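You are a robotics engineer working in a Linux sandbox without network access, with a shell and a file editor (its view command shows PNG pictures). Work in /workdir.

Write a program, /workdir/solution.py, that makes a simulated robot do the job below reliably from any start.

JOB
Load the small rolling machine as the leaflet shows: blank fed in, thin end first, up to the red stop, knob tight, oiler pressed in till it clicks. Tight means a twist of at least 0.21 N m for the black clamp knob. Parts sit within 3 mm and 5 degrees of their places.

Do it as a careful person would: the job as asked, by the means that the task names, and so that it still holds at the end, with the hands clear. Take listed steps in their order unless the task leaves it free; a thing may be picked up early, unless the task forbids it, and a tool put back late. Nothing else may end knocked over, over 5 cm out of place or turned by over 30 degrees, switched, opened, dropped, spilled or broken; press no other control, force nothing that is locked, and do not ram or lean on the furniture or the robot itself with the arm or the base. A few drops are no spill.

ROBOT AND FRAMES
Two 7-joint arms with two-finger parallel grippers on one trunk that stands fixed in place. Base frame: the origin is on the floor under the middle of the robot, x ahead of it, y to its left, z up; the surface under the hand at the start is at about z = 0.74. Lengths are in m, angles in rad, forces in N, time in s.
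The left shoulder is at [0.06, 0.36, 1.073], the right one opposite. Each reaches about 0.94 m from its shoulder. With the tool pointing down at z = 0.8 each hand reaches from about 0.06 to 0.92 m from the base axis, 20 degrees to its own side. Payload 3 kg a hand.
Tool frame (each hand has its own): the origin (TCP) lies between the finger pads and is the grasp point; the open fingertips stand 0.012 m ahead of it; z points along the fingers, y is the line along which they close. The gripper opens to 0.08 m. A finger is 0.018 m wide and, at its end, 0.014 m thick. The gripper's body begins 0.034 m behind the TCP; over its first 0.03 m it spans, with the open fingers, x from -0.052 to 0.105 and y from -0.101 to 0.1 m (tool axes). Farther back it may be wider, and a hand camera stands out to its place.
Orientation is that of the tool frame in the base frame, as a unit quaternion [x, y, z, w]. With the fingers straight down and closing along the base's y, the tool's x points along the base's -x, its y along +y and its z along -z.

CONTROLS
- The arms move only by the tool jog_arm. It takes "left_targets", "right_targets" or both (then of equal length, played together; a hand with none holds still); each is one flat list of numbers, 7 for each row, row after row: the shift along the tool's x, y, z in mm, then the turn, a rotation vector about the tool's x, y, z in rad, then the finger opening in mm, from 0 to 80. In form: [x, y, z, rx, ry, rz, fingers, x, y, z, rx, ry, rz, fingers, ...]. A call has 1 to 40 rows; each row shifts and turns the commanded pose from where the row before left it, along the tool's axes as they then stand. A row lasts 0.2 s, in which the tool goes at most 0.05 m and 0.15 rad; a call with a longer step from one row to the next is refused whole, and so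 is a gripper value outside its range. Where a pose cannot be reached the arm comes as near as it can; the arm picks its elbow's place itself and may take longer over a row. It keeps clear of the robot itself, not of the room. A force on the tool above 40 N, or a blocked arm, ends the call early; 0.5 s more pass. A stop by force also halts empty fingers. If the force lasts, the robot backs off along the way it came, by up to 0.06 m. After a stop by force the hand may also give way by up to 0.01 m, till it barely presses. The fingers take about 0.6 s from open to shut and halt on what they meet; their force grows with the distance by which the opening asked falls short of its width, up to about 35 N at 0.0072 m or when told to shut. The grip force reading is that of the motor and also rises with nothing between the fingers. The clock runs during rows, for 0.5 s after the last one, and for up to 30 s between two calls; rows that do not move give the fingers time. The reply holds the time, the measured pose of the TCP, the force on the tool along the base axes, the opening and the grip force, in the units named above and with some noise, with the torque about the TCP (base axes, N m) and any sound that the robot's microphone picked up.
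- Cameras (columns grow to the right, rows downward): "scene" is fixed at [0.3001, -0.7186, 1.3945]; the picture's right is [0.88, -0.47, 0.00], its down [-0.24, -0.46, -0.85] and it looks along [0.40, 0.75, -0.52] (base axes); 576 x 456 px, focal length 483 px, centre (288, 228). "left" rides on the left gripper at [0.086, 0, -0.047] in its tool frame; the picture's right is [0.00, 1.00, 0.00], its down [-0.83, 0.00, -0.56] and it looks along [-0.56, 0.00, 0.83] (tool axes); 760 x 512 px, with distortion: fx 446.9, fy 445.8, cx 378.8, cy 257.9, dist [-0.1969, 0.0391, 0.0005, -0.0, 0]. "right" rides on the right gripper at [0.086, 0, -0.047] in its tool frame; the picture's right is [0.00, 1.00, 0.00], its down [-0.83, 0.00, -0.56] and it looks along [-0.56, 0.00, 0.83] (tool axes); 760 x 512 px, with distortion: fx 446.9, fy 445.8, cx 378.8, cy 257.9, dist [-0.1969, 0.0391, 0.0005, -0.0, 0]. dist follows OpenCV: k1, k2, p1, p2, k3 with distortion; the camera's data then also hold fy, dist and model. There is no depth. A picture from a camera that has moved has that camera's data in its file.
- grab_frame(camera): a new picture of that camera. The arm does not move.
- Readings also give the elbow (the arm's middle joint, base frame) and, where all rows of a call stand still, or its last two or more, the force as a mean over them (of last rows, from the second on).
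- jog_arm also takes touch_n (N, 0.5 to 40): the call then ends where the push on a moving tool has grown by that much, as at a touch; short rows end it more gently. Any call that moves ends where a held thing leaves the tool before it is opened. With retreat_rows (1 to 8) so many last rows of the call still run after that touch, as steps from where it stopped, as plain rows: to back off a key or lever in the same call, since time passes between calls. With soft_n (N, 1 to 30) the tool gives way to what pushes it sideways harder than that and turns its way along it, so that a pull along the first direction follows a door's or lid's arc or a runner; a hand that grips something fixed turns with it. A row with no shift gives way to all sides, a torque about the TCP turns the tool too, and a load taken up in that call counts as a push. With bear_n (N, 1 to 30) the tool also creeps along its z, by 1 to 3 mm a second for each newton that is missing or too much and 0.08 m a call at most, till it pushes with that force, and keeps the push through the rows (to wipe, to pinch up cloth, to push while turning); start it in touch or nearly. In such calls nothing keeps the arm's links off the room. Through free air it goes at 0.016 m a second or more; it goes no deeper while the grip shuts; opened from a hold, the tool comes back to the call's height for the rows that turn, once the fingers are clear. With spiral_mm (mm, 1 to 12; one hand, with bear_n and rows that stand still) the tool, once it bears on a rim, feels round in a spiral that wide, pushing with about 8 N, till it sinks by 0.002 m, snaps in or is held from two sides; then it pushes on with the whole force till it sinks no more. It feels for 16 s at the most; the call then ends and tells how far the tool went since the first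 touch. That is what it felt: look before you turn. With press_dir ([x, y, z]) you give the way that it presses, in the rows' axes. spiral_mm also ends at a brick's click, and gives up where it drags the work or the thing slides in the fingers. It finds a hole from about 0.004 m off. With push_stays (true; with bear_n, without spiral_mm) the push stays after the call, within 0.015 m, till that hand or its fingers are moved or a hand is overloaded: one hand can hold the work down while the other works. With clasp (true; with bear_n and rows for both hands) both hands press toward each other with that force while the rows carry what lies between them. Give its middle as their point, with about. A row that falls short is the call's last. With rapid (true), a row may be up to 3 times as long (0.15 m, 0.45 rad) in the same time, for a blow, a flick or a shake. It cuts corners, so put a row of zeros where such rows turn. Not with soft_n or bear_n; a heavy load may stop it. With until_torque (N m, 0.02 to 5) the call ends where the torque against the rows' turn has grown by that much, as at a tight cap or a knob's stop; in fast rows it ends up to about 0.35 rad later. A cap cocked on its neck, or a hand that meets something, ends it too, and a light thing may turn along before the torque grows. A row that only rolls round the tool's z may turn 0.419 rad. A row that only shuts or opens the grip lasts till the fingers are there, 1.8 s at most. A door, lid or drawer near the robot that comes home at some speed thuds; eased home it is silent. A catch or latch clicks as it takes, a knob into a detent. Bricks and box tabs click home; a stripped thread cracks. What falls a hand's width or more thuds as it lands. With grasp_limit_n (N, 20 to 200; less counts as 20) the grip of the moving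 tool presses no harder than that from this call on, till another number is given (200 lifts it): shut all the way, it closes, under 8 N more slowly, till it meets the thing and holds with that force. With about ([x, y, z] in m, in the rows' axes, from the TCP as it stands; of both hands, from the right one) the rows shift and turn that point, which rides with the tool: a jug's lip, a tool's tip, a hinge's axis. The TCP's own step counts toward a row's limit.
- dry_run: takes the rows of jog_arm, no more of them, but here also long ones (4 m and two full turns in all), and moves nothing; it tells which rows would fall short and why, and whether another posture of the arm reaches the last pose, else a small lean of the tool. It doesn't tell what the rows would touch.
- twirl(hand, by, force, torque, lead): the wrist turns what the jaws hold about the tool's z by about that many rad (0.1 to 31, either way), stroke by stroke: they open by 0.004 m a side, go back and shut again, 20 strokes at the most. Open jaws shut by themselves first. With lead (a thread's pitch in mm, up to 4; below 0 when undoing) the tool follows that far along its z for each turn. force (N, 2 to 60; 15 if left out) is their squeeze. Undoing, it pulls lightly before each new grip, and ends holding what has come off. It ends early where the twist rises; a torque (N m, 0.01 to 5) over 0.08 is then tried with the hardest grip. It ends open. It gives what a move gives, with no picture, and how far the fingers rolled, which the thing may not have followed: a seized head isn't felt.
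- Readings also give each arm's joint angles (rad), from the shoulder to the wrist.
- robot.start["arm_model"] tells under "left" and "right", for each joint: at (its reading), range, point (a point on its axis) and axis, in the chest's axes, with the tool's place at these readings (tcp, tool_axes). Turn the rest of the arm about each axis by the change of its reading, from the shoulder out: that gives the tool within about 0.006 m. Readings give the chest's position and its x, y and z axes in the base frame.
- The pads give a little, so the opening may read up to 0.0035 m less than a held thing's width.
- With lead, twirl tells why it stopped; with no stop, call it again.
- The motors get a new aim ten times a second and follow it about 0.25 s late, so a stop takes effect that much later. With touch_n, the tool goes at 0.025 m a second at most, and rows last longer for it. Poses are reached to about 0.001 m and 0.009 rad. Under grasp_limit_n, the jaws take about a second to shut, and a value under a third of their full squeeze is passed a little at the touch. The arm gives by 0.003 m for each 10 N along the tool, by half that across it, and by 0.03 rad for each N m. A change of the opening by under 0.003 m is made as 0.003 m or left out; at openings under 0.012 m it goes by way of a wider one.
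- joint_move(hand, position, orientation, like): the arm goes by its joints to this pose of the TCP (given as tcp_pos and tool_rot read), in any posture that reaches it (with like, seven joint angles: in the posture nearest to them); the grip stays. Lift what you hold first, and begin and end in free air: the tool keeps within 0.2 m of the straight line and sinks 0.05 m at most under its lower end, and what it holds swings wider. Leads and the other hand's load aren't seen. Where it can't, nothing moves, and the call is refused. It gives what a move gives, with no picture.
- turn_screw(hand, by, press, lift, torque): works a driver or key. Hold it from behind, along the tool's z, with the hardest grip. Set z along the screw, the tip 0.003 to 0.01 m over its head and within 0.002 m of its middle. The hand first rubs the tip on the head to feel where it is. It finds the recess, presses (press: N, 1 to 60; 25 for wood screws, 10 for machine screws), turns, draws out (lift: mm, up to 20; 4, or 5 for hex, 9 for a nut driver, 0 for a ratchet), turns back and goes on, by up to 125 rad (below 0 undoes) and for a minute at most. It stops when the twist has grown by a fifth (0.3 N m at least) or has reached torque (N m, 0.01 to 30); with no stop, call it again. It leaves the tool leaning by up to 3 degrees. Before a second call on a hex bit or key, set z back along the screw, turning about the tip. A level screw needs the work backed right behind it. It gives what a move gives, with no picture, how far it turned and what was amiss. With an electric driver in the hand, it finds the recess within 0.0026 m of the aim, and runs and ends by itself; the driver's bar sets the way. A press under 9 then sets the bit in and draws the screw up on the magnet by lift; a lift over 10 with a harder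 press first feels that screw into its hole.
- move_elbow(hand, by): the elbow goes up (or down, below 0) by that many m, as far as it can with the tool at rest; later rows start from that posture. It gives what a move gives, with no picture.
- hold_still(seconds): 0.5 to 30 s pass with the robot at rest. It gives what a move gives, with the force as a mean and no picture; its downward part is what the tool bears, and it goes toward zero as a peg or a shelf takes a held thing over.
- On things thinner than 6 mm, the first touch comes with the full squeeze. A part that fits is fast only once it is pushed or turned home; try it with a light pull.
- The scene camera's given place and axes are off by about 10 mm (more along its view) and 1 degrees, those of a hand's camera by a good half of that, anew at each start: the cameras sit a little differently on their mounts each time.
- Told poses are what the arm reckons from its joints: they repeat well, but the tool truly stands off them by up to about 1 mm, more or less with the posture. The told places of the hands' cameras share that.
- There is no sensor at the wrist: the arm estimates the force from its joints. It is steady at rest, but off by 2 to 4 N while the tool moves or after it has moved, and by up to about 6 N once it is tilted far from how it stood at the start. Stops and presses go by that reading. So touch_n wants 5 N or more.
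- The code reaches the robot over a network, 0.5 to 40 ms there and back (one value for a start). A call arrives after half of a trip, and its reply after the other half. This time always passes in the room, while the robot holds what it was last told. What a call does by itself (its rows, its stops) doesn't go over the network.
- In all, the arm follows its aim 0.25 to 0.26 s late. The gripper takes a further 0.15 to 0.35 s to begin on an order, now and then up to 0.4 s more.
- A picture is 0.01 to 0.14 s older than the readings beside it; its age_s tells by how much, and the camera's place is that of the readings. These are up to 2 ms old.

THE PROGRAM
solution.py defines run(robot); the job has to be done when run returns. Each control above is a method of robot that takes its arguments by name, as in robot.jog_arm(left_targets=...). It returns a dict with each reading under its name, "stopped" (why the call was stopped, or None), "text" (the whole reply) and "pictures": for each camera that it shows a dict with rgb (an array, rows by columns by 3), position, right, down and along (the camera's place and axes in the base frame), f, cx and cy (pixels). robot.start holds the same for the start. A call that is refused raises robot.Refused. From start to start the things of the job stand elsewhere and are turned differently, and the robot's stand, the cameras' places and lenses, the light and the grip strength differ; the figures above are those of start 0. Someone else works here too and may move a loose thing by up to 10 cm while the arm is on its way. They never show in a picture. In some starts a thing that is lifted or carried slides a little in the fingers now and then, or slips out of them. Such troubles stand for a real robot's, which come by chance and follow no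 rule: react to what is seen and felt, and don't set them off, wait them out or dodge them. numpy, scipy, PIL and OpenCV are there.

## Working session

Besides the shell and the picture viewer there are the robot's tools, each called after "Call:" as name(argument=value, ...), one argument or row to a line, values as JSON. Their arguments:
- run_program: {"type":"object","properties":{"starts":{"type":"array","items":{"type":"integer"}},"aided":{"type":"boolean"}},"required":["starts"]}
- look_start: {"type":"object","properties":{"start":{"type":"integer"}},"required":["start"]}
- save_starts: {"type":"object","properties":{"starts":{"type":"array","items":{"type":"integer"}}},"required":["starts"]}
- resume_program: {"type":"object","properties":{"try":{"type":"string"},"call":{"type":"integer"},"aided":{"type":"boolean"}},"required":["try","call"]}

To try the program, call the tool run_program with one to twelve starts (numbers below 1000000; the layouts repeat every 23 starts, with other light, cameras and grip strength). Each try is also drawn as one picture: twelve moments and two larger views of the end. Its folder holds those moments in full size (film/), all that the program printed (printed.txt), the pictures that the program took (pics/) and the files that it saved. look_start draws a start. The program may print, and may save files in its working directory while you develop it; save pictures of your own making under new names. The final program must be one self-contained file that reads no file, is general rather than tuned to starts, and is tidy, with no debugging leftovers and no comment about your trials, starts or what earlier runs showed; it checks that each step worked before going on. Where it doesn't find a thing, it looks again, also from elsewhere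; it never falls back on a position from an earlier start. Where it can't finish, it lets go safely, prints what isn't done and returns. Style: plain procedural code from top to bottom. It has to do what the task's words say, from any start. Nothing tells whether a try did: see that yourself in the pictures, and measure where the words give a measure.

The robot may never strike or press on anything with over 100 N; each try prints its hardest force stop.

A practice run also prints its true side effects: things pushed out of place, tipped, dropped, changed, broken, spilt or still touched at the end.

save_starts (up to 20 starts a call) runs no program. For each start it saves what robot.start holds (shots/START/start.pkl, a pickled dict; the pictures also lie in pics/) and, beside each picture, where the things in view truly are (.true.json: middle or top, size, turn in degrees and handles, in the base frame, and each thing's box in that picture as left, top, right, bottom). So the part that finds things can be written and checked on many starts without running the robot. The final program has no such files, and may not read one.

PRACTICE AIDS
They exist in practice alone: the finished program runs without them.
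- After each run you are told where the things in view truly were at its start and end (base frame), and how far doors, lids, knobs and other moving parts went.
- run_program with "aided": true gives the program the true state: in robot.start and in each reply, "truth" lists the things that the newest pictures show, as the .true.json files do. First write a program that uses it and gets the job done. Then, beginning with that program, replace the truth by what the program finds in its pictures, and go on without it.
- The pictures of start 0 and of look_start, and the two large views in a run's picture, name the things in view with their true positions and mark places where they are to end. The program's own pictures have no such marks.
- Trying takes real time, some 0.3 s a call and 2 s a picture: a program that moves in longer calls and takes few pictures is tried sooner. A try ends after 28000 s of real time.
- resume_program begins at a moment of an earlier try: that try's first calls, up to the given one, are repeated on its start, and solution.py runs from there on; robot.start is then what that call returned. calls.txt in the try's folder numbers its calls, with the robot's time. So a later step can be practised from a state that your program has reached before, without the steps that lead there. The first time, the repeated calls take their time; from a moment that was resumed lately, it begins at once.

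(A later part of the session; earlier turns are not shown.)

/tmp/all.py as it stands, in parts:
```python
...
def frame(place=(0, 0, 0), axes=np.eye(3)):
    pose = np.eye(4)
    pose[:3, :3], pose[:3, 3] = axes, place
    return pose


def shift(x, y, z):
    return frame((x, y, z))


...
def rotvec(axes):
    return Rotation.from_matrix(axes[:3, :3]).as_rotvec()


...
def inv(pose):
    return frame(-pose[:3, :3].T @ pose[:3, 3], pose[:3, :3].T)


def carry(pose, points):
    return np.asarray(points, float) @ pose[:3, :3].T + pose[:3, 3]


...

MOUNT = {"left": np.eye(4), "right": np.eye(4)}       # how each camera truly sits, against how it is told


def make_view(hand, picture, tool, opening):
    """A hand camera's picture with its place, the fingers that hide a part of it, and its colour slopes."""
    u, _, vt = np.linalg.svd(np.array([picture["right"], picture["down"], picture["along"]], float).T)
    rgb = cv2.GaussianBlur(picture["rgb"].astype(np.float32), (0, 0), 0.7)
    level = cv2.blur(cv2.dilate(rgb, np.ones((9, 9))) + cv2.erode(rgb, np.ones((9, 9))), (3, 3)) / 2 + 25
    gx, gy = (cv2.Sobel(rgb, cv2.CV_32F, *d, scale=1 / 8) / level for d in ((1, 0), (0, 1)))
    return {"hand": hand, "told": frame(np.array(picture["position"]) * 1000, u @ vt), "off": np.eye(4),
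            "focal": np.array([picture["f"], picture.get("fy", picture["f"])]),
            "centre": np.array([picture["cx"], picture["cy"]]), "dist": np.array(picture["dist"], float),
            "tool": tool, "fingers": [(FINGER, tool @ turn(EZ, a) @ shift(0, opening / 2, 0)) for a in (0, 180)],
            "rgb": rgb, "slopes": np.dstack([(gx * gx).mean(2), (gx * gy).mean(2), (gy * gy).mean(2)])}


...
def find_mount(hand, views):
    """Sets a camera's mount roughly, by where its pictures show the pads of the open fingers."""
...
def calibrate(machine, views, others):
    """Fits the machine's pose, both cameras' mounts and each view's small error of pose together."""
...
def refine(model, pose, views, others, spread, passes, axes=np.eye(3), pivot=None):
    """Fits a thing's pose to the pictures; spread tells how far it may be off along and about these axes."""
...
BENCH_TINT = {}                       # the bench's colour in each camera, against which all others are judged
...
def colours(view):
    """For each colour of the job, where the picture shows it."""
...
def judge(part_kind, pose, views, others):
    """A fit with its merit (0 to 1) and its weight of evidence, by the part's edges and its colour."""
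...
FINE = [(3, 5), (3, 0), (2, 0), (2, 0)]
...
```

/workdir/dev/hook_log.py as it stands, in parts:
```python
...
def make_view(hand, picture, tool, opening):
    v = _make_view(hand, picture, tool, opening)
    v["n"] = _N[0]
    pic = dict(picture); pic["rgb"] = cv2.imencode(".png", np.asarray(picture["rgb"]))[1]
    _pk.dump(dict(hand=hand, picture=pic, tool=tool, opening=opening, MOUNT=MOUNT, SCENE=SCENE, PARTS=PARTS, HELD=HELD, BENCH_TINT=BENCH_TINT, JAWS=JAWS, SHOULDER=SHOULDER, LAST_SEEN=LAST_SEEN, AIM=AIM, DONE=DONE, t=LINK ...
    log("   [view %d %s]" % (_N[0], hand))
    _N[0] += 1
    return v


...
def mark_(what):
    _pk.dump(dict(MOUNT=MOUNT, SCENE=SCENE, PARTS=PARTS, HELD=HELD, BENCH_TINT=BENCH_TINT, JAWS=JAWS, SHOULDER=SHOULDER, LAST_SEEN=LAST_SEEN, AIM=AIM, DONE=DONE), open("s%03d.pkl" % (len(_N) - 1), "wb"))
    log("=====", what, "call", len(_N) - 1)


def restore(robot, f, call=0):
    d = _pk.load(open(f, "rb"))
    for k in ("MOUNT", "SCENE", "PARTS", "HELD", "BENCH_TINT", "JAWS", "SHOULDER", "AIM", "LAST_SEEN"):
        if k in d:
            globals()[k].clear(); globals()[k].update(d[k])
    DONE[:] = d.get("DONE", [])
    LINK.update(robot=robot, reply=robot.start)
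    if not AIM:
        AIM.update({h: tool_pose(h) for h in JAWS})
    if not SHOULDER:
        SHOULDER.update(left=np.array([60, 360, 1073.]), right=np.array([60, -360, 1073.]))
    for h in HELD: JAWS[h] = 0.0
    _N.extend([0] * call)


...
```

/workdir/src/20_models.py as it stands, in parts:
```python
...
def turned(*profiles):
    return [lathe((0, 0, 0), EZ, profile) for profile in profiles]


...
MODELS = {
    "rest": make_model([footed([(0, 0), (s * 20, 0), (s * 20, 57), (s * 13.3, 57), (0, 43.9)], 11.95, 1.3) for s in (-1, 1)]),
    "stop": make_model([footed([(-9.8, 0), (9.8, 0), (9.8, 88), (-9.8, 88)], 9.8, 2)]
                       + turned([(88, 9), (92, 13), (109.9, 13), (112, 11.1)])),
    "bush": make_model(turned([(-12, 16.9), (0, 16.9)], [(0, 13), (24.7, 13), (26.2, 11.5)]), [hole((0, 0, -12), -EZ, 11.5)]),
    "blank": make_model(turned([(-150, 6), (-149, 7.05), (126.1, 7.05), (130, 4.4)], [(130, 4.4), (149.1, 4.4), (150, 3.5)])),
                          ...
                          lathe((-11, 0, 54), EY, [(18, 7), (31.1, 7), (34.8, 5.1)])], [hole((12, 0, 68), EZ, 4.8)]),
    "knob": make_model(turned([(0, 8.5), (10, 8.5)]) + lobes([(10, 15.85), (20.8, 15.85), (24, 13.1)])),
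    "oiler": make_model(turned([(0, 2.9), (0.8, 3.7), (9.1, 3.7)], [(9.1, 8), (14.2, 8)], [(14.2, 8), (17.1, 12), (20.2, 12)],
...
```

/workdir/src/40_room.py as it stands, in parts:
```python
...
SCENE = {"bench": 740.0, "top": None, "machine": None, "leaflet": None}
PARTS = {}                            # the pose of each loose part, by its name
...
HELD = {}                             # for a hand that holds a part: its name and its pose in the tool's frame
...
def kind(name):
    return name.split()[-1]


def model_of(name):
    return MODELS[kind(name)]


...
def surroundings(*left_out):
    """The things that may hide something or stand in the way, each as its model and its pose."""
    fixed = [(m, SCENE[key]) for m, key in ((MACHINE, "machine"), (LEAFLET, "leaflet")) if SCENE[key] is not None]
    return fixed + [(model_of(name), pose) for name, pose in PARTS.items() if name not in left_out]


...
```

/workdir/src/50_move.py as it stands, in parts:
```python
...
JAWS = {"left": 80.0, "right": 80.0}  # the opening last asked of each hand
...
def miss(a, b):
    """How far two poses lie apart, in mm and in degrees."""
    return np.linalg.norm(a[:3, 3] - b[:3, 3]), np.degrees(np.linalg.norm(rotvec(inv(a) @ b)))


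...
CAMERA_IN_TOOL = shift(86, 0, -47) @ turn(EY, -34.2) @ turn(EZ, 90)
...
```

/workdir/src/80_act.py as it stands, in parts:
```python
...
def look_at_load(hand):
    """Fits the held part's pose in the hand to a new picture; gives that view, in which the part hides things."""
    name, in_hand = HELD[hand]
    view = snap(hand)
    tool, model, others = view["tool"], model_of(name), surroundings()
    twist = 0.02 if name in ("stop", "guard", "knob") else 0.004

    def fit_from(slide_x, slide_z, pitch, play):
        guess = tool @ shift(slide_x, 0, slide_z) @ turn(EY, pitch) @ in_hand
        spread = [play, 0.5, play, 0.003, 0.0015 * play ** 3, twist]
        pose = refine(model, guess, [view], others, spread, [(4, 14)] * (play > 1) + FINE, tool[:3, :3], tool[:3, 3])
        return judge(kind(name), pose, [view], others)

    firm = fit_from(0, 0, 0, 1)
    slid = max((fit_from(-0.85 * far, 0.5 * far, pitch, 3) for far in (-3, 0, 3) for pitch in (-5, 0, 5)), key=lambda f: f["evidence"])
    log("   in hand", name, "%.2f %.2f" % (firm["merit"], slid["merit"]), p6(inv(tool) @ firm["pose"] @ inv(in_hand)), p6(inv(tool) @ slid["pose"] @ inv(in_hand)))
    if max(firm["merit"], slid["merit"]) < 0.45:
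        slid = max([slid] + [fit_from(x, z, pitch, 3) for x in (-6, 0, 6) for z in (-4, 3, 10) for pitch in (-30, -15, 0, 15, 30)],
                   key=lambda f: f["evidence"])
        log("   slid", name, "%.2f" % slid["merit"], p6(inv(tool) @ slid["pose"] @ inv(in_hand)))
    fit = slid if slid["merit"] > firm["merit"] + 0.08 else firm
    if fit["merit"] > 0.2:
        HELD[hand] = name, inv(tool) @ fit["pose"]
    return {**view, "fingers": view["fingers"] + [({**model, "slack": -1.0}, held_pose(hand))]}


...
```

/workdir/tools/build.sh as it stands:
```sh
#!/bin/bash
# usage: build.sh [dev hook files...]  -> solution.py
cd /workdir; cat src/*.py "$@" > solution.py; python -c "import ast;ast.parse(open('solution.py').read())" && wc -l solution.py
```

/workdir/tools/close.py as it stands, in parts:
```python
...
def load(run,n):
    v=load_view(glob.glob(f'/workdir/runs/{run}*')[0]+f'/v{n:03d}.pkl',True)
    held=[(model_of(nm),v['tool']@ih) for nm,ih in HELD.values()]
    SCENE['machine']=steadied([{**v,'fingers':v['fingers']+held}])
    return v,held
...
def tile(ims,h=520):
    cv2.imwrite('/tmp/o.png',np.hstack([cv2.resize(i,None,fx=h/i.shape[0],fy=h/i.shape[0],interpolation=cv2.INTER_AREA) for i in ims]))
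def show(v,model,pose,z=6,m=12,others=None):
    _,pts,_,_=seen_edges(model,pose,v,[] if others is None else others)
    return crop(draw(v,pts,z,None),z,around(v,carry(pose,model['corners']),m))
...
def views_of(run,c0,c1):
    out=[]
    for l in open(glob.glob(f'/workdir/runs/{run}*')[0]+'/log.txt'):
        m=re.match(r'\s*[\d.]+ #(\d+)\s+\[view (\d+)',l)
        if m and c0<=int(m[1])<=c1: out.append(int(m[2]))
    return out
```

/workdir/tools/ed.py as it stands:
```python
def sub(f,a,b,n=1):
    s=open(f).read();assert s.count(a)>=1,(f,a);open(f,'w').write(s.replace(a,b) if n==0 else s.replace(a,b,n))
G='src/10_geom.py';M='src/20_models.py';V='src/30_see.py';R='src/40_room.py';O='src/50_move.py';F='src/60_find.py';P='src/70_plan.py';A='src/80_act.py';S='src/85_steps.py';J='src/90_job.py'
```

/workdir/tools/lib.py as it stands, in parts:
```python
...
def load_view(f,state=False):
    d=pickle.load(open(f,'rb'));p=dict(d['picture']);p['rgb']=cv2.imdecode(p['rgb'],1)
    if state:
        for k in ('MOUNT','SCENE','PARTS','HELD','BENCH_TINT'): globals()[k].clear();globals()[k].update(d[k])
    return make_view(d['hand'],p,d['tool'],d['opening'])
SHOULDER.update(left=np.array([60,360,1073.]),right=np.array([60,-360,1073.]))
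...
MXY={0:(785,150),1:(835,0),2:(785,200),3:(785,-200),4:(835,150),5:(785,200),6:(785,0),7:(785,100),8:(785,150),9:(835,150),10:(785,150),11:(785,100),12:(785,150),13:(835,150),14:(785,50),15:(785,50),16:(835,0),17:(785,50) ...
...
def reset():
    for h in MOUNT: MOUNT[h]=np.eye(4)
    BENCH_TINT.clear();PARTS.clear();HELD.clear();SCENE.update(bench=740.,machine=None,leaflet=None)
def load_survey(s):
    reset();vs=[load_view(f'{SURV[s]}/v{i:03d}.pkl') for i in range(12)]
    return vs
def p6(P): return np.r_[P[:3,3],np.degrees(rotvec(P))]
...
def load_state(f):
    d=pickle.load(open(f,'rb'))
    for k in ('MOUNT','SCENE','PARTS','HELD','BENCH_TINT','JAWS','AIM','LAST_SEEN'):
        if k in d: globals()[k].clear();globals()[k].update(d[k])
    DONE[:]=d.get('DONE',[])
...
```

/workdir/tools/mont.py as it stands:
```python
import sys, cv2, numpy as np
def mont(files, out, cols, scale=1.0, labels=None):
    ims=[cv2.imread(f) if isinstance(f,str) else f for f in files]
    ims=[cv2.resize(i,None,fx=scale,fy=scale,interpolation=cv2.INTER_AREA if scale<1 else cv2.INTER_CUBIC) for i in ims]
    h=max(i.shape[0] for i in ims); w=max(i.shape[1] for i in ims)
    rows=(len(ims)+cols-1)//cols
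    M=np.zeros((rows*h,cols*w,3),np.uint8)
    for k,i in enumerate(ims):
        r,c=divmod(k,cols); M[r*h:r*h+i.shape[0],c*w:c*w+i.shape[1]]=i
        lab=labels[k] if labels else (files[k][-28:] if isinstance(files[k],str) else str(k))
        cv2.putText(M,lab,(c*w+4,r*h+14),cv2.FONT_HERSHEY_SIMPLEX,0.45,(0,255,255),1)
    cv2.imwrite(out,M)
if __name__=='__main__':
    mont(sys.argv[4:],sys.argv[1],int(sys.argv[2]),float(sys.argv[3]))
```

```bash
cd /workdir && cat > /tmp/t3.py <<'E'
exec(open('/workdir/tools/close.py').read())
ns=views_of('030_start33',362,380);print(ns)
ims=[]
ih0=None
for n in ns[:3]:
    v,held=load('030_start33',n)
    if ih0 is None: ih0=HELD['right'][1]
    print(p6(HELD['right'][1]))
    ims.append(show(v,MODELS['knob'],v['tool']@ih0,5,40))
tile(ims,480)
E
python /tmp/t3.py
```

```text
[84, 85, 86, 87, 88]
[   2.87    0.     16.46 -104.51 -136.21    9.3 ]
[   6.39   -0.2    13.64 -105.37 -137.39    7.74]
[   4.64    1.45   14.93 -104.69 -138.06    7.71]
```

View /tmp/o.png

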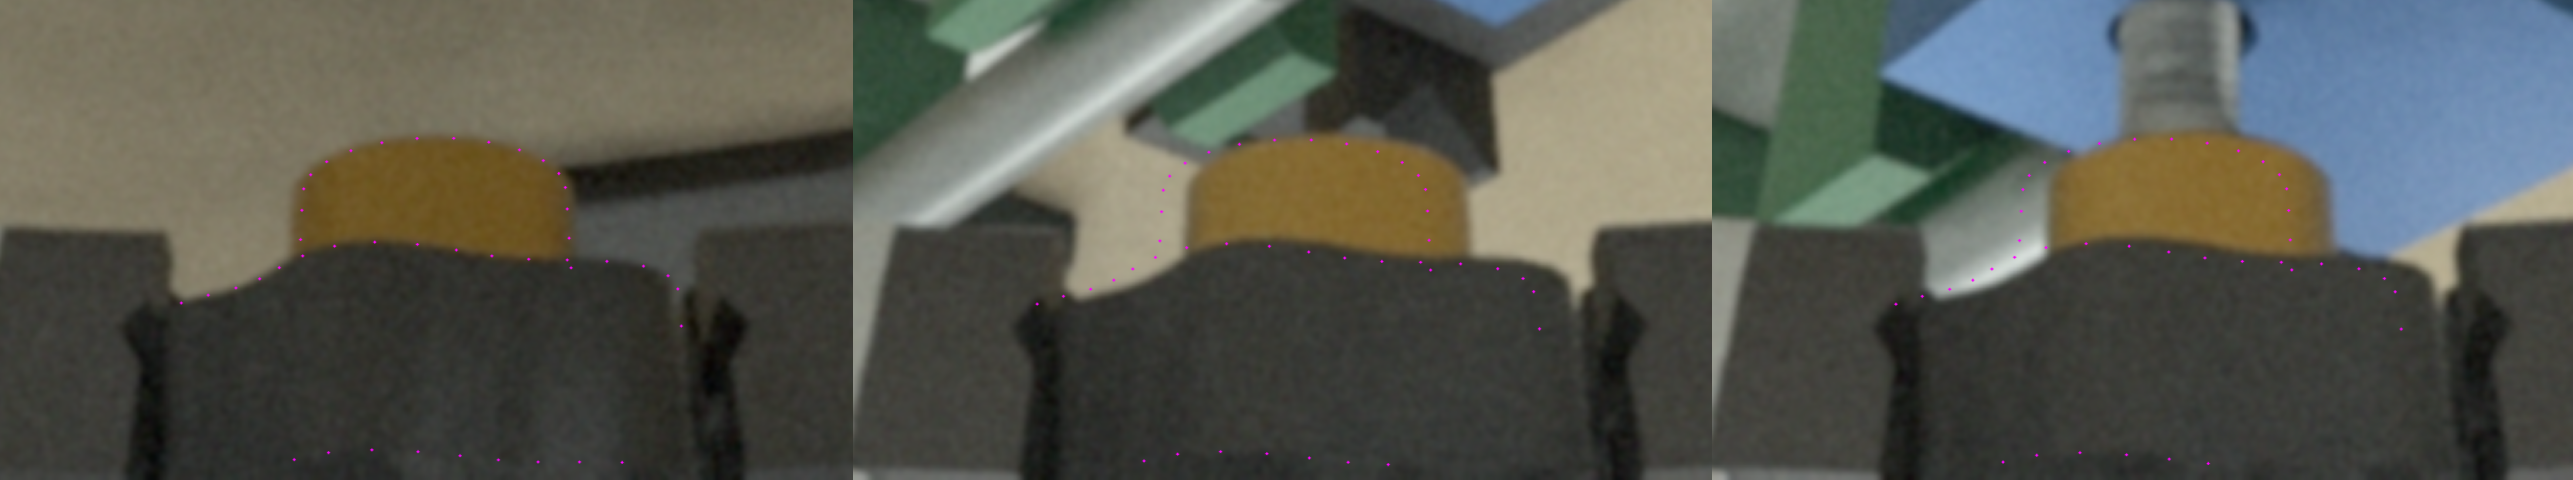

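```bash
cd /workdir && cat > /tmp/t3.py <<'E'
exec(open('/workdir/tools/close.py').read())
for n in range(80,92):
    d=pickle.load(open(f'/workdir/runs/030_start33/v{n:03d}.pkl','rb'))
    v=load_view(f'/workdir/runs/030_start33/v{n:03d}.pkl',True)
    print(n,v['hand'],p6(inv(CAMERA_IN_TOOL)@inv(v['tool'])@v['told']),d['picture'].get('age_s'),v['centre'],d['opening'])
print(d['picture'].keys())
E
python /tmp/t3.py
```

```text
80 right [-1.1   0.39 -0.73 -0.06 -0.    0.02] 0.047 [378.8 257.9] 35.8
81 right [-1.2   0.21 -0.46  0.05  0.01  0.01] 0.026 [378.8 257.9] 49.9
82 right [-1.08  0.26 -0.58 -0.11 -0.05 -0.04] 0.025 [378.8 257.9] 64.0
83 right [-1.45  0.61 -0.66 -0.06 -0.06 -0.06] 0.02 [378.8 257.9] 64.0
84 right [-1.23  0.3  -0.27 -0.04 -0.07 -0.06] 0.026 [378.8 257.9] 32.599999999999994
85 right [ 0.94  0.07 -0.73  0.06  0.04 -0.02] 0.03 [378.8 257.9] 32.599999999999994
86 right [ 1.07 -0.04 -0.83  0.08  0.04 -0.01] 0.032 [378.8 257.9] 32.599999999999994
87 right [ 1.08  0.04 -0.78  0.02  0.01 -0.02] 0.036 [378.8 257.9] 32.599999999999994
88 right [ 0.99  0.03 -1.07  0.01  0.   -0.01] 0.05 [378.8 257.9] 32.599999999999994
89 right [-1.2   0.61 -0.41 -0.09 -0.01 -0.03] 0.023 [378.8 257.9] 57.3
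90 right [-1.29 -0.02 -0.73  0.02 -0.06 -0.01] 0.037 [378.8 257.9] 80.0
91 right [-0.5  -0.42 -0.88 -0.01 -0.07 -0.01] 0.046 [378.8 257.9] 80.0
dict_keys(['position', 'right', 'down', 'along', 'f', 'cx', 'cy', 'fy', 'dist', 'model', 'age_s', 'rgb'])
```

```bash
cd /workdir && cat > /tmp/t3.py <<'E'
exec(open('/workdir/tools/lib.py').read())
for run in ('030_start33','030_start41','030_start24','027_start12'):
  rows={'left':[],'right':[]}
  for f in sorted(glob.glob(f'/workdir/runs/{run}/v*.pkl')):
    d=pickle.load(open(f,'rb'));p=d['picture']
    rows[d['hand']].append((d['tool'],np.array(p['position'])*1000,np.array([p['right'],p['down'],p['along']]).T))
  for h,r in rows.items():
    A=np.vstack([np.c_[T[:3,:3],np.eye(3)] for T,_,_ in r]);b=np.concatenate([c-T[:3,3] for T,c,_ in r])
    x=np.linalg.lstsq(A,b,rcond=None)[0];x0=np.linalg.lstsq(A[:,:3],b,rcond=None)[0]
    print(run,h,len(r),'tool',x[:3],'base',x[3:],'rms',(A@x-b).reshape(-1,3).std(0),'max',np.abs(A@x-b).max().round(2),'| rigid rms',(A[:,:3]@x0-b).reshape(-1,3).std(0))
    R=np.array([np.degrees(rotvec(inv(frame(axes=r[0][0][:3,:3].T@r[0][2]))@frame(axes=T[:3,:3].T@C))) for T,_,C in r]);print('     rot std',R.std(0))
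E
python /tmp/t3.py
```

```text
030_start33 left 34 tool [ 85.78  -0.03 -47.49] base [ 0.6  -1.15  0.23] rms [0.16 0.15 0.15] max 0.41 | rigid rms [0.45 0.38 0.18]
     rot std [0.05 0.05 0.04]
030_start33 right 121 tool [ 85.77  -0.01 -47.3 ] base [-0.35 -1.28  0.33] rms [0.16 0.16 0.2 ] max 0.54 | rigid rms [0.39 0.32 0.22]
     rot std [0.06 0.05 0.05]
030_start41 left 60 tool [ 85.76  -0.02 -47.33] base [-0.53 -0.98  0.33] rms [0.16 0.16 0.16] max 0.47 | rigid rms [0.48 0.32 0.19]
     rot std [0.06 0.06 0.05]
030_start41 right 91 tool [ 85.87  -0.03 -47.36] base [-0.98 -0.33  0.29] rms [0.16 0.16 0.19] max 0.49 | rigid rms [0.27 0.45 0.25]
     rot std [0.07 0.05 0.05]
030_start24 left 12 tool [ 85.73  -0.09 -47.25] base [-0.16 -0.88  0.41] rms [0.15 0.12 0.22] max 0.42 | rigid rms [0.45 0.24 0.23]
     rot std [0.04 0.04 0.05]
030_start24 right 256 tool [ 85.8    0.01 -47.33] base [-0.81 -0.63  0.29] rms [0.16 0.17 0.18] max 0.63 | rigid rms [0.29 0.46 0.21]
     rot std [0.05 0.04 0.05]
027_start12 left 35 tool [ 85.8    0.02 -47.4 ] base [-0.48  0.98  0.28] rms [0.16 0.18 0.15] max 0.44 | rigid rms [0.4  0.38 0.18]
     rot std [0.06 0.1  0.08]
027_start12 right 74 tool [ 85.8    0.   -47.44] base [0.28 0.98 0.16] rms [0.16 0.19 0.18] max 0.52 | rigid rms [0.33 0.28 0.19]
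     rot std [0.14 0.08 0.09]
```

```bash
cd /workdir && cat > /tmp/t3.py <<'E'
exec(open('/workdir/tools/lib.py').read())
seen=set()
for d in sorted(glob.glob('/workdir/runs/0[0123]*_start*'),reverse=True):
    s=int(d.split('start')[1]);fs=sorted(glob.glob(d+'/v*.pkl'))
    if s in seen or len(fs)<12: continue
    D=[pickle.load(open(f,'rb')) for f in fs[:12]]
    if D[0]['t']>0 if 't' in D[0] else False: continue
    seen.add(s)
    off={h:np.mean([np.array(x['picture']['position'])*1000-carry(x['tool'],(85.8,0,-47.35)) for x in D if x['hand']==h],0) for h in JAWS}
    vs=load_survey(s) if False else None
    reset();vs=[load_view(f) for f in fs[:12]]
    res=[]
    for mode in (0,1,2):
        for h in MOUNT: MOUNT[h]=np.eye(4)
        W=[]
        for v in vs:
            v=dict(v);v['off']=np.eye(4);o=frame(off[v['hand']])
            if mode==1: v['tool']=o@v['tool'];v['fingers']=[(m,o@p) for m,p in v['fingers']]
            if mode==2: v['told']=inv(o)@v['told']
            W.append(v)
        for h in MOUNT: find_mount(h,W[:2])
        for v in W[:2]: colours(v)
        m=calibrate(shift(*MXY[s%23],740)@shift(2,2,0),W[2:],[])
        res.append('%s offs %.2f'%(np.round(m[:3,3]-(*MXY[s%23],740),1),np.sqrt(np.mean([v['off'][:3,3]**2 for v in W[2:]]))))
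    print(s,'L',off['left'].round(1),'R',off['right'].round(1),' | '.join(res),flush=True)
E
timeout 560 python /tmp/t3.py
```

```text
41 L [-0.5 -1.   0.3] R [-1.  -0.5  0.3] [-0.1 -0.4 -0.3] offs 0.31 | [-0.4 -1.   0. ] offs 0.21 | [ 0.3 -0.1 -0.3] offs 0.15
33 L [ 0.6 -1.3  0.3] R [-0.4 -1.3  0.2] [0.4 0.1 0.1] offs 0.40 | [ 0.5 -0.7  0.4] offs 0.30 | [0.3 0.8 0.1] offs 0.20
25 L [-0.8 -0.5  0.3] R [-0.9  0.2  0.2] [-0.3  0.3 -0.1] offs 0.40 | [-0.8  0.3  0.2] offs 0.27 | [ 0.   0.4 -0.1] offs 0.40
24 L [-0.1 -1.   0.3] R [-0.8 -0.6  0.1] [-0.4 -0.4 -0.4] offs 0.27 | [-0.3 -1.  -0.2] offs 0.25 | [ 0.1 -0.  -0.4] offs 0.23
4 L [-1.2 -0.6  0.4] R [-1.2  0.2  0.2] [-0.1  0.  -0.3] offs 0.41 | [-0.9 -0.1  0.2] offs 0.18 | [ 0.3  0.1 -0.1] offs 0.18
17 L [ 0.1 -1.4  0.4] R [-0.9 -1.1  0.3] [ 0.3 -0.1  0. ] offs 0.37 | [ 0.  -1.   0.4] offs 0.30 | [0.3 0.4 0. ] offs 0.23
14 L [-1.3 -0.4  0.3] R [-1.2  0.6  0.3] [-0.4 -0.6  0. ] offs 0.48 | [-1.1 -0.2  0.2] offs 0.43 | [ 0.2 -0.3 -0.1] offs 0.30
12 L [-0.4  0.9  0.5] R [0.3 1.  0.2] [-0.5  1.  -0. ] offs 0.39 | [-0.6  1.4  0. ] offs 0.28 | [-0.4  0.3 -0.3] offs 0.30
6 L [ 0.5  0.4 -0.1] R [ 0.8 -0.3  0.1] [-0.7  0.5 -0.2] offs 0.35 | [-0.3  0.6 -0.3] offs 0.37 | [-1.   0.5 -0.3] offs 0.30
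8 L [-0.8  0.5  0.3] R [-0.1  0.9  0.3] [-0.5  0.6  0.4] offs 0.32 | [-0.7  1.2  0.8] offs 0.22 | [-0.2  0.4  0.6] offs 0.17
7 L [0.  1.1 0.3] R [0.9 0.7 0.2] [ 0.   1.  -0.2] offs 0.51 | [0.3 1.5 0.1] offs 0.32 | [-0.   0.5 -0.2] offs 0.32
5 L [-0.7  0.6  0.2] R [-0.   0.9  0.2] [-0.3  0.9 -0.3] offs 0.48 | [-0.3  1.5 -0.1] offs 0.39 | [ 0.1  0.6 -0.3] offs 0.41
22 L [ 0.6 -0.9  0.2] R [-0.3 -1.   0.2] [ 0.1 -0.4 -0.3] offs 0.34 | [ 0.3 -1.1 -0. ] offs 0.28 | [ 0.1  0.1 -0.3] offs 0.20
21 L [-0.9 -0.4  0.3] R [-0.8  0.2  0.1] [-0.7 -0.3  0.3] offs 0.43 | [-1.  -0.3  0.3] offs 0.53 | [-0.1 -0.3  0.1] offs 0.46
15 L [-0.7  0.4  0.2] R [-0.3  0.7  0.3] [-0.6  0.3 -0.6] offs 0.32 | [-0.8  0.8 -0.3] offs 0.21 | [-0.2  0.2 -0.6] offs 0.20
13 L [-0.4 -0.8  0.4] R [-0.9 -0.3  0.2] [ 0.2 -1.  -0.2] offs 0.33 | [-0.  -1.4 -0. ] offs 0.35 | [ 0.6 -0.7 -0.3] offs 0.28
3 L [ 0.  -0.8  0.1] R [ 0.6 -0.5 -2.1] [ 0.4 -0.4  0.5] offs 0.38 | [ 0.4 -0.7  0.1] offs 0.52 | [ 0.2 -0.2  0.5] offs 0.40
1 L [-0.8  0.9  0.2] R [-1.8  0.8 -1.3] [-0.7  0.8 -0.5] offs 0.50 | [-1.2  1.4 -1.1] offs 0.31 | [ 0.   0.7 -0.7] offs 0.48
0 L [-0.3 -1.   0.3] R [-0.9 -0.8  0.2] [-0.5 -1.2 -0.8] offs 0.53 | [-0.8 -1.7 -0.5] offs 0.42 | [-0.3 -0.7 -0.7] offs 0.40
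```

```bash
cd /workdir && python - <<'E'
exec(open('tools/ed.py').read())
sub(V,'''MOUNT = {"left": np.eye(4), "right": np.eye(4)}       # how each camera truly sits, against how it is told
''','''TOLD = {}                             # each camera's pose in its tool's frame, as it is told
MOUNT = {"left": np.eye(4), "right": np.eye(4)}       # how each camera truly sits, against how it is told
''')
sub(V,'''    u, _, vt = np.linalg.svd(np.array([picture["right"], picture["down"], picture["along"]], float).T)
''','''    if hand not in TOLD:
        u, _, vt = np.linalg.svd(np.array([picture["right"], picture["down"], picture["along"]], float).T)
        TOLD[hand] = inv(tool) @ frame(np.array(picture["position"]) * 1000, u @ vt)
''')
sub(V,'''"told": frame(np.array(picture["position"]) * 1000, u @ vt),''','''"told": tool @ TOLD[hand],''')
for f in ('dev/hook_log.py',):
    s=open(f).read().replace("dict(MOUNT=MOUNT,","dict(TOLD=TOLD, MOUNT=MOUNT,").replace("opening=opening, MOUNT=MOUNT","opening=opening, TOLD=TOLD, MOUNT=MOUNT").replace('for k in ("MOUNT",','for k in ("TOLD", "MOUNT",')
    open(f,'w').write(s)
s=open('tools/lib.py').read()
s=s.replace("for k in ('MOUNT','SCENE','PARTS','HELD','BENCH_TINT'): globals()[k].clear();globals()[k].update(d[k])","for k in ('MOUNT','SCENE','PARTS','HELD','BENCH_TINT'): globals()[k].clear();globals()[k].update(d[k])\n        TOLD.update(d.get('TOLD',{}))")
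s=s.replace("for k in ('MOUNT','SCENE','PARTS','HELD','BENCH_TINT','JAWS'","for k in ('TOLD','MOUNT','SCENE','PARTS','HELD','BENCH_TINT','JAWS'")
s=s.replace("BENCH_TINT.clear();PARTS","TOLD.clear();BENCH_TINT.clear();PARTS")
open('tools/lib.py','w').write(s)
E
cat > /tmp/t3.py <<'E'
exec(open('/workdir/tools/close.py').read())
# recalibrate a run in the new convention, then fit each held part freely along the view
for run in ('030_start33','030_start41','027_start12'):
    d=f'/workdir/runs/{run}';reset()
    vs=[load_view(f'{d}/v{i:03d}.pkl') for i in range(12)]
    for h in MOUNT: find_mount(h,vs[:2])
    for v in vs[:2]: colours(v)
    s=int(run.split('start')[1])
    mach=calibrate(shift(*MXY[s%23],740),vs[2:],[]);M0=dict(MOUNT)
    last=None
    for f in sorted(glob.glob(d+'/v*.pkl')):
        D=pickle.load(open(f,'rb'))
        held=list(D['HELD'].values())
        if not held: last=None;continue
        name,ih=held[0]
        if name!=last: ih0=ih;k=0
        last=name;k+=1
        if k>3: continue
        v=load_view(f,True);MOUNT.update(M0);SCENE['machine']=mach
        tool=v['tool'];out=[]
        for play in (1,3):
            fits=[judge(kind(name),refine(model_of(name),tool@shift(-0.85*far,0,0.5*far)@ih0,[v],surroundings(),[play,0.5,play,0.003,0.0015*play**3,0.02],[(4,14)]*(play>1)+FINE,tool[:3,:3],tool[:3,3]),[v],surroundings()) for far in ((-3,0,3) if play>1 else (0,))]
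            fit=max(fits,key=lambda f:f['evidence']);out.append('%.2f %s'%(fit['merit'],p6(inv(tool)@fit['pose']@inv(ih0))[[0,1,2,4]].round(1)))
        print(run[-2:],name,*out,flush=True)
E
python /tmp/t3.py | sort -k2,3 -s | sed 's/  */ /g; s/\[ /[/g'
```

```text
12 blank 0.22 [0. -0.4 -0.3 0. ] 0.49 [2.9 0.2 -3.2 1. ]
12 blank 0.50 [0. -0. -0. 0.] 0.34 [0.3 -1.2 -3.2 -0.6]
41 blank 0.72 [-0. -0. 0.6 -0. ] 0.75 [2.5 -0. 0.4 -0.3]
41 blank 0.77 [-0. -0. 0.7 -0. ] 0.78 [0. -0. 0.8 -0. ]
33 blank 0.80 [-0. -0.1 0.3 -0. ] 0.84 [2.5 -0.1 0.2 -0.2]
33 blank 0.81 [-0. -0.1 0.4 -0. ] 0.82 [-0. -0.1 0.3 -0.2]
33 blank 0.85 [-0. -0. 0.5 -0. ] 0.85 [-0. -0. 0.4 -0.1]
41 blank 0.87 [-0. -0. 0.8 -0. ] 0.93 [-2.5 -0. 0.9 -0. ]
12 bush 0.00 [0. -0. 0. 0.] 0.00 [2.6 -0. -1.5 -0. ]
33 bush 0.54 [-0.8 -0.1 -0.1 -0. ] 0.68 [-2. 0. 0.3 -2.6]
33 bush 0.65 [-1.7 0. -0.6 0. ] 0.66 [-1.8 -0.1 -0.5 0.1]
41 bush 0.66 [0.4 0.1 0. 0. ] 0.66 [0.3 0.1 0.1 0.3]
41 bush 0.66 [-0. 0. 0.2 0. ] 0.67 [-0.5 -0. 0.5 0.1]
41 bush 0.68 [0.3 0. 0.1 0. ] 0.69 [0.3 0. 0.1 0.2]
33 bush 0.73 [-1.6 -0. -0.6 0. ] 0.73 [-1.7 -0. -0.6 0. ]
12 bush 0.81 [-0.4 0. -0.1 0. ] 0.81 [-0.4 0. -0.1 0.1]
33 front rest 0.59 [-0.1 0. 0.2 0. ] 0.64 [-0.6 -0.1 0.6 0.7]
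33 front rest 0.65 [-0.2 0. 0.6 0. ] 0.62 [0.5 -0.2 0.1 -1. ]
33 front rest 0.65 [-0.2 -0. 0.5 -0. ] 0.65 [-0.3 0. 0.5 0.1]
41 front rest 0.69 [0.6 -0.4 0.4 0. ] 0.70 [0.5 -0.3 0.4 0.3]
41 front rest 0.74 [0.8 -0.3 0.2 0. ] 0.76 [0.6 -0.3 0.4 0.3]
41 front rest 0.74 [0.5 -0.5 0.4 0. ] 0.74 [0.5 -0.5 0.4 0.1]
12 front rest 0.70 [1.6 0. -0.3 0. ] 0.70 [1.7 0. -0.4 0. ]
12 front rest 0.60 [1.5 0. -0.1 0. ] 0.61 [1.7 0. -0.3 0.1]
12 front rest 0.62 [1. 0. 0.2 0. ] 0.63 [1.2 0. -0. -0.3]
12 guard 0.26 [-0.7 -0.1 -0.1 0. ] 0.27 [-1.1 -0.2 0.3 -0. ]
12 guard 0.27 [-1.2 0. 0.3 0. ] 0.27 [-1.2 0. 0.3 0. ]
12 guard 0.27 [-1.1 -0.1 0.3 0. ] 0.27 [-1.2 -0.2 0.3 0. ]
41 guard 0.42 [0.5 0.1 0.2 0.1] 0.41 [0.4 -0. 0.2 0.1]
41 guard 0.45 [0.5 0.1 0.2 0.1] 0.45 [0.5 0. 0.2 0.1]
41 guard 0.50 [0.5 0.1 0.1 0.1] 0.50 [0.5 0.1 0.2 0.1]
33 guard 0.54 [-0.7 -0.1 -0.3 -0. ] 0.55 [-0.6 -0.1 -0.3 -0.2]
33 guard 0.55 [-0.7 -0.1 -0.2 -0.1] 0.57 [-0.6 -0.1 -0.3 -0.2]
33 guard 0.56 [-0.8 -0.2 -0.2 -0. ] 0.57 [-0.7 -0.1 -0.3 -0.2]
33 guard 0.61 [-0.9 0. -0.2 -0. ] 0.62 [-0.9 0. -0.3 -0.1]
33 guard 0.62 [-0.8 -0. -0.3 -0. ] 0.62 [-0.6 -0. -0.5 -0.2]
41 guard 0.63 [-0.1 -0.1 0.2 -0. ] 0.63 [-0.1 -0.1 0.2 -0. ]
41 guard 0.63 [-0. -0.1 0.1 -0. ] 0.64 [0.1 -0. 0. -0.1]
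41 guard 0.63 [-0. -0.1 0.2 -0. ] 0.63 [0.1 -0. 0. -0.1]
33 guard 0.64 [-0.4 0. -0.1 -0.1] 0.67 [-0.3 -0. -0.2 -0.3]
33 guard 0.64 [-0.4 0.1 -0.1 -0.1] 0.65 [-0.3 0. -0.2 -0.2]
33 guard 0.65 [-0.7 -0.1 -0.3 -0.1] 0.65 [-0.6 -0.1 -0.4 -0.2]
41 guard 0.65 [-1. -0.1 -0.2 0. ] 0.65 [-1.1 -0.1 -0.2 0.1]
12 guard 0.65 [0.2 -0. -0. -0. ] 0.65 [0.2 -0. -0. -0. ]
41 guard 0.66 [-1. -0.1 -0.2 0. ] 0.66 [-1.1 -0.1 -0.1 0.1]
41 guard 0.66 [-1. -0.1 -0.2 0. ] 0.65 [-1. -0.1 -0.2 0.1]
12 guard 0.67 [0.2 -0. -0.1 -0. ] 0.67 [0.3 -0. -0.1 -0.1]
33 guard 0.70 [-0.4 0.1 -0.1 -0.1] 0.72 [-0.3 0. -0.2 -0.2]
41 guard 0.73 [-0.8 0. 0.2 0. ] 0.73 [-0.9 0.1 0.2 0.1]
41 guard 0.73 [-0.8 0. 0.2 0. ] 0.73 [-0.8 0.1 0.2 0.1]
41 guard 0.77 [-0.8 0. 0.2 0. ] 0.77 [-0.8 0.1 0.2 0.1]
12 knob 0.54 [0.8 0. -0. 0. ] 0.59 [1.3 -0. -0.3 0.5]
33 knob 0.58 [0.3 -0.1 -0.2 0. ] 0.68 [3.1 -0.1 -2.3 -0.9]
33 knob 0.59 [0.2 -0.2 -0.1 0. ] 0.67 [2.5 -0.1 -1.8 -0.6]
33 knob 0.59 [0.3 -0.1 -0.3 0. ] 0.57 [-0.3 -0.1 0.3 0.6]
12 knob 0.60 [0.8 -0. -0. 0. ] 0.66 [1.4 -0.1 -0.4 0.5]
41 knob 0.67 [0.8 0.1 -0.2 -0. ] 0.67 [1. 0.1 -0.3 0. ]
41 knob 0.68 [0.8 -0. -0.1 -0. ] 0.68 [1. -0. -0.2 -0. ]
41 knob 0.72 [0.9 0. -0.2 -0. ] 0.72 [1. 0. -0.2 -0.1]
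33 oiler 0.17 [0.2 -0.1 0.6 -0. ] 0.62 [2. -0.1 0.8 -0.4]
33 oiler 0.22 [0.5 -0.1 0.2 0. ] 0.70 [1.9 -0.1 0.9 -0.2]
33 oiler 0.22 [0.6 -0.1 0. 0. ] 0.71 [2.1 -0. 0.8 -0.3]
33 oiler 0.62 [1.7 -0.3 -0.2 0. ] 0.64 [1.8 -0.3 -0.2 0.3]
41 oiler 0.62 [-0.1 0.1 -0.1 -0. ] 0.62 [0. 0.1 -0.3 -0.4]
33 oiler 0.63 [1.8 -0.3 -0.3 0. ] 0.65 [1.9 -0.3 -0.3 0.3]
33 oiler 0.65 [1.8 -0.3 -0.3 0. ] 0.66 [2.3 -0.3 -0.6 -0.4]
41 oiler 0.67 [-0.1 0.1 -0.2 -0. ] 0.69 [0. 0.1 -0.3 -0.4]
41 oiler 0.68 [-0.1 0.1 -0.2 -0. ] 0.68 [-0. 0.1 -0.3 -0.3]
12 oiler 0.70 [-0.3 0.2 0.4 -0. ] 0.71 [-0.3 0.2 0.4 -0.1]
12 oiler 0.71 [-0.3 0.2 0.4 -0. ] 0.71 [-0.3 0.2 0.5 -0.1]
12 pusher 0.80 [0.1 -0.1 -0.1 -0. ] 0.80 [0.2 -0.1 -0.3 -0.2]
41 pusher 0.84 [0.5 -0.1 -0.3 0. ] 0.85 [0.4 -0.1 -0.2 0.1]
12 pusher 0.84 [0. -0. -0.1 0. ] 0.84 [0. -0. -0.1 0. ]
33 pusher 0.85 [0.3 -0.1 0. -0. ] 0.85 [0.3 -0.1 -0.1 -0.1]
41 pusher 0.85 [0.2 -0.1 -0.1 0. ] 0.84 [0.1 -0.1 0. 0.1]
33 pusher 0.86 [-0.7 -0.1 0. -0. ] 0.87 [-0.7 -0.1 -0. -0.2]
12 pusher 0.86 [0.1 -0. -0.2 -0. ] 0.86 [0. -0. -0.2 0. ]
33 pusher 0.87 [0.3 -0.1 -0.1 -0. ] 0.87 [0.3 -0.1 -0.1 -0.1]
41 pusher 0.87 [0.5 -0.1 -0.3 0. ] 0.88 [0.5 -0.1 -0.2 0.2]
41 pusher 0.87 [0.2 -0.1 -0.1 0. ] 0.87 [0.1 -0.1 -0. 0.1]
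41 pusher 0.87 [0.1 -0.1 -0. 0. ] 0.88 [0.1 -0.1 0. 0.1]
33 pusher 0.88 [0.3 -0.1 -0. -0. ] 0.89 [0.3 -0.1 -0. -0. ]
41 pusher 0.88 [0.5 -0.1 -0.3 0. ] 0.89 [0.4 -0.1 -0.2 0.2]
33 pusher 0.90 [-0.8 -0.1 -0. -0. ] 0.91 [-0.7 -0.2 -0. -0.1]
33 pusher 0.90 [-0.8 -0.1 0.1 -0. ] 0.91 [-0.7 -0.2 0. -0.1]
33 rear rest 0.64 [0.2 0. -0.1 0. ] 0.64 [0.3 -0. -0.1 -0. ]
33 rear rest 0.65 [-0.1 -0. -0.1 -0. ] 0.66 [-0. -0. -0.1 -0.1]
33 rear rest 0.62 [-0.2 -0.1 0.1 -0. ] 0.62 [-0.2 -0.1 0.2 -0.2]
33 rear rest 0.57 [-0.1 -0.1 0.2 0. ] 0.58 [-0.3 -0.2 0.3 0.2]
41 rear rest 0.88 [0.3 0.1 -0.3 0. ] 0.91 [-0.4 0. 0.1 0.6]
41 rear rest 0.90 [0.3 0.1 -0.3 0. ] 0.95 [-0.4 -0. 0.1 0.8]
41 rear rest 0.86 [0.4 0.1 -0.3 0. ] 0.91 [-0.5 -0. 0.2 0.9]
12 rear rest 0.63 [1.5 -0. -0.1 -0. ] 0.65 [1.9 -0. -0.3 -0.5]
12 rear rest 0.61 [1.8 0. -0.1 0. ] 0.65 [1.7 0. -0.3 0.7]
12 rear rest 0.65 [1.3 0. -0.3 0. ] 0.66 [1.5 0. -0.4 0.1]
41 stop 0.70 [0.5 -0.1 -0.1 0. ] 0.71 [0.6 -0.1 -0.1 0.2]
33 stop 0.83 [1.2 0. -0.8 0. ] 0.85 [1.2 -0. -0.7 0.4]
41 stop 0.83 [0.9 -0.2 -0.3 -0. ] 0.83 [1.4 -0.2 -0.7 -0.3]
12 stop 0.83 [0.1 -0.1 0. -0. ] 0.83 [0.4 -0.1 -0.2 -0.2]
12 stop 0.83 [0.2 -0. -0.1 -0. ] 0.86 [0.8 -0. -0.5 -0.5]
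41 stop 0.84 [0.7 -0.1 -0.2 0. ] 0.84 [0.8 -0.1 -0.2 -0. ]
33 stop 0.85 [1.2 0.1 -0.8 0. ] 0.85 [1.4 0. -0.9 0. ]
33 stop 0.85 [1.2 0. -0.7 0. ] 0.86 [1.3 0. -0.8 0. ]
12 stop 0.85 [0.3 -0.1 -0.1 -0. ] 0.86 [0.7 -0.1 -0.4 -0.2]
```

```bash
cd /workdir && python - <<'E'
exec(open('tools/ed.py').read())
sub(M,'turned([(0, 8.5), (10, 8.5)])','turned([(0, 8.9), (10, 8.9)])')
sub(A,'''    fit = slid if slid["merit"] > firm["merit"] + 0.08 else firm''','''    fit = slid if slid["merit"] > firm["merit"] + min(0.05 + 0.03 * miss(slid["pose"], firm["pose"])[0], 0.2) else firm''')
E
cp -r src /tmp/src_bak6; tools/build.sh dev/hook_log.py
```

```text
2393 solution.py
```

Call:
run_program(
  starts=[47,60,61,53],
)

```text
start 47: the program ran to its end; ended at 812 s after 416 calls; force stops 0; side effects: none; picture: runs/042_start47/film.png
truly, at the start (base frame, m): green vee rest middle [0.665, -0.221, 0.769], turned 178.0 degrees; green vee rest middle [0.593, -0.16, 0.769], turned 134.0 degrees; red depth stop middle [0.603, 0.07, 0.796], turned -114.0 degrees; bronze guide bush middle [0.657, -0.014, 0.756], turned -107.0 degrees; short steel blank middle [0.735, -0.22, 0.766], turned -90.0 degrees; blue pusher block middle [0.681, -0.108, 0.774], turned 93.0 degrees; clear die guard middle [0.804, -0.496, 0.803], turned 45.0 degrees; black clamp knob middle [0.777, -0.2, 0.752], turned 34.0 degrees; brass drip oiler middle [0.704, 0.035, 0.756], turned -32.0 degrees
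truly, at the end (base frame, m): green vee rest middle [0.835, -0.102, 0.785], turned -90.0 degrees; green vee rest middle [0.835, -0.198, 0.785], turned 90.0 degrees; red depth stop middle [0.835, 0.088, 0.812], turned -90.0 degrees; bronze guide bush middle [0.835, -0.013, 0.81], turned -90.0 degrees; short steel blank middle [0.835, -0.072, 0.81], turned -90.0 degrees; blue pusher block middle [0.846, -0.25, 0.79], turned -89.0 degrees; clear die guard middle [0.834, 0.044, 0.819], turned 90.0 degrees; black clamp knob middle [0.858, -0.258, 0.836], turned 92.0 degrees; brass drip oiler middle [0.835, -0.007, 0.864], turned 124.0 degrees
oiler: the oiler is no longer where it was
The machine is loaded.

start 60: the program ran to its end; ended at 1313 s after 383 calls; force stops 0; side effects: none; picture: runs/042_start60/film.png
truly, at the start (base frame, m): green vee rest middle [0.545, 0.212, 0.769], turned 5.0 degrees; green vee rest middle [0.6, -0.194, 0.769], turned -106.0 degrees; red depth stop middle [0.642, 0.217, 0.796], turned -84.0 degrees; bronze guide bush middle [0.73, -0.04, 0.755], turned -116.0 degrees; short steel blank middle [0.685, -0.17, 0.766], turned -90.0 degrees; blue pusher block middle [0.56, 0.11, 0.774], turned 50.0 degrees; clear die guard middle [0.824, -0.159, 0.803], turned 78.0 degrees; black clamp knob middle [0.822, -0.37, 0.752], turned 175.0 degrees; brass drip oiler middle [0.56, 0.007, 0.752], turned 65.0 degrees
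truly, at the end (base frame, m): green vee rest middle [0.785, -0.148, 0.785], turned 90.0 degrees; green vee rest middle [0.785, -0.051, 0.785], turned -90.0 degrees; red depth stop middle [0.785, 0.139, 0.812], turned 0.0 degrees; bronze guide bush middle [0.785, 0.037, 0.81], turned -90.0 degrees; short steel blank middle [0.739, -0.166, 0.747], turned -91.0 degrees; blue pusher block middle [0.56, 0.11, 0.774], turned 50.0 degrees; clear die guard middle [0.66, -0.409, 0.803], turned 120.0 degrees; black clamp knob middle [0.822, -0.37, 0.752], turned 175.0 degrees; brass drip oiler middle [0.56, 0.007, 0.752], turned 65.0 degrees
blank: the blank has slipped out of the fingers
blank: the blank can neither be taken nor pushed
blank: the blank can neither be taken nor pushed
blank: the blank can neither be taken nor pushed
blank: the blank can neither be taken nor pushed
blank: the blank can neither be taken nor pushed
blank: the blank can neither be taken nor pushed
blank: the blank can neither be taken nor pushed
blank: the blank can neither be taken nor pushed
blank: the blank can neither be taken nor pushed
Not done: blank, pusher, knob, oiler, guard.

start 61: the program ran to its end; ended at 1381 s after 539 calls; force stops 0; side effects: none; picture: runs/042_start61/film.png
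truly, at the start (base frame, m): green vee rest middle [0.546, 0.195, 0.769], turned 47.0 degrees; green vee rest middle [0.722, -0.188, 0.769], turned 173.0 degrees; red depth stop middle [0.641, 0.229, 0.796], turned -91.0 degrees; bronze guide bush middle [0.63, 0.157, 0.766], turned -90.0 degrees; short steel blank middle [0.635, -0.278, 0.747], turned -78.0 degrees; blue pusher block middle [0.556, -0.171, 0.774], turned -167.0 degrees; clear die guard middle [0.78, -0.347, 0.803], turned -25.0 degrees; black clamp knob middle [0.73, -0.026, 0.752], turned -80.0 degrees; brass drip oiler middle [0.6, 0.043, 0.752], turned -166.0 degrees
truly, at the end (base frame, m): green vee rest middle [0.785, -0.148, 0.785], turned 90.0 degrees; green vee rest middle [0.785, -0.052, 0.785], turned -90.0 degrees; red depth stop middle [0.785, 0.138, 0.812], turned 0.0 degrees; bronze guide bush middle [0.785, 0.037, 0.81], turned -90.0 degrees; short steel blank middle [0.785, -0.022, 0.81], turned -90.0 degrees; blue pusher block middle [0.796, -0.2, 0.79], turned -91.0 degrees; clear die guard middle [0.785, 0.094, 0.819], turned -90.0 degrees; black clamp knob middle [0.808, -0.208, 0.836], turned -3.0 degrees; brass drip oiler middle [0.785, 0.043, 0.864], turned -170.0 degrees
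bush: the fingers did not close on the bush as they should
bush: the fingers did not close on the bush as they should
bush: the fingers did not close on the bush as they should
blank: the blank is no longer where it was
blank: the blank can neither be taken nor pushed
blank: the blank can neither be taken nor pushed
blank: the blank can neither be taken nor pushed
blank: the blank is no longer where it was
blank: the blank can neither be taken nor pushed
blank: the blank can neither be taken nor pushed
blank: the blank lies otherwise than it seemed
blank: the blank lies otherwise than it seemed
The machine is loaded.

start 53: the program ran to its end; ended at 753 s after 387 calls; force stops 0; side effects: none; picture: runs/042_start53/film.png
truly, at the start (base frame, m): green vee rest middle [0.609, 0.335, 0.769], turned -104.0 degrees; green vee rest middle [0.698, -0.356, 0.769], turned -86.0 degrees; red depth stop middle [0.724, 0.364, 0.796], turned -77.0 degrees; bronze guide bush middle [0.614, 0.064, 0.756], turned -10.0 degrees; short steel blank middle [0.609, -0.188, 0.747], turned -101.0 degrees; blue pusher block middle [0.555, 0.161, 0.774], turned 180.0 degrees; clear die guard middle [0.802, -0.24, 0.803], turned -54.0 degrees; black clamp knob middle [0.537, -0.191, 0.752], turned 140.0 degrees; brass drip oiler middle [0.555, 0.029, 0.752], turned -8.0 degrees
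truly, at the end (base frame, m): green vee rest middle [0.785, -0.097, 0.785], turned -90.0 degrees; green vee rest middle [0.785, -0.001, 0.785], turned -90.0 degrees; red depth stop middle [0.785, 0.189, 0.812], turned 90.0 degrees; bronze guide bush middle [0.785, 0.087, 0.81], turned -90.0 degrees; short steel blank middle [0.785, 0.029, 0.81], turned -90.0 degrees; blue pusher block middle [0.796, -0.149, 0.79], turned -91.0 degrees; clear die guard middle [0.784, 0.144, 0.819], turned -90.0 degrees; black clamp knob middle [0.808, -0.158, 0.836], turned 141.0 degrees; brass drip oiler middle [0.785, 0.093, 0.864], turned -109.0 degrees
The machine is loaded.
```

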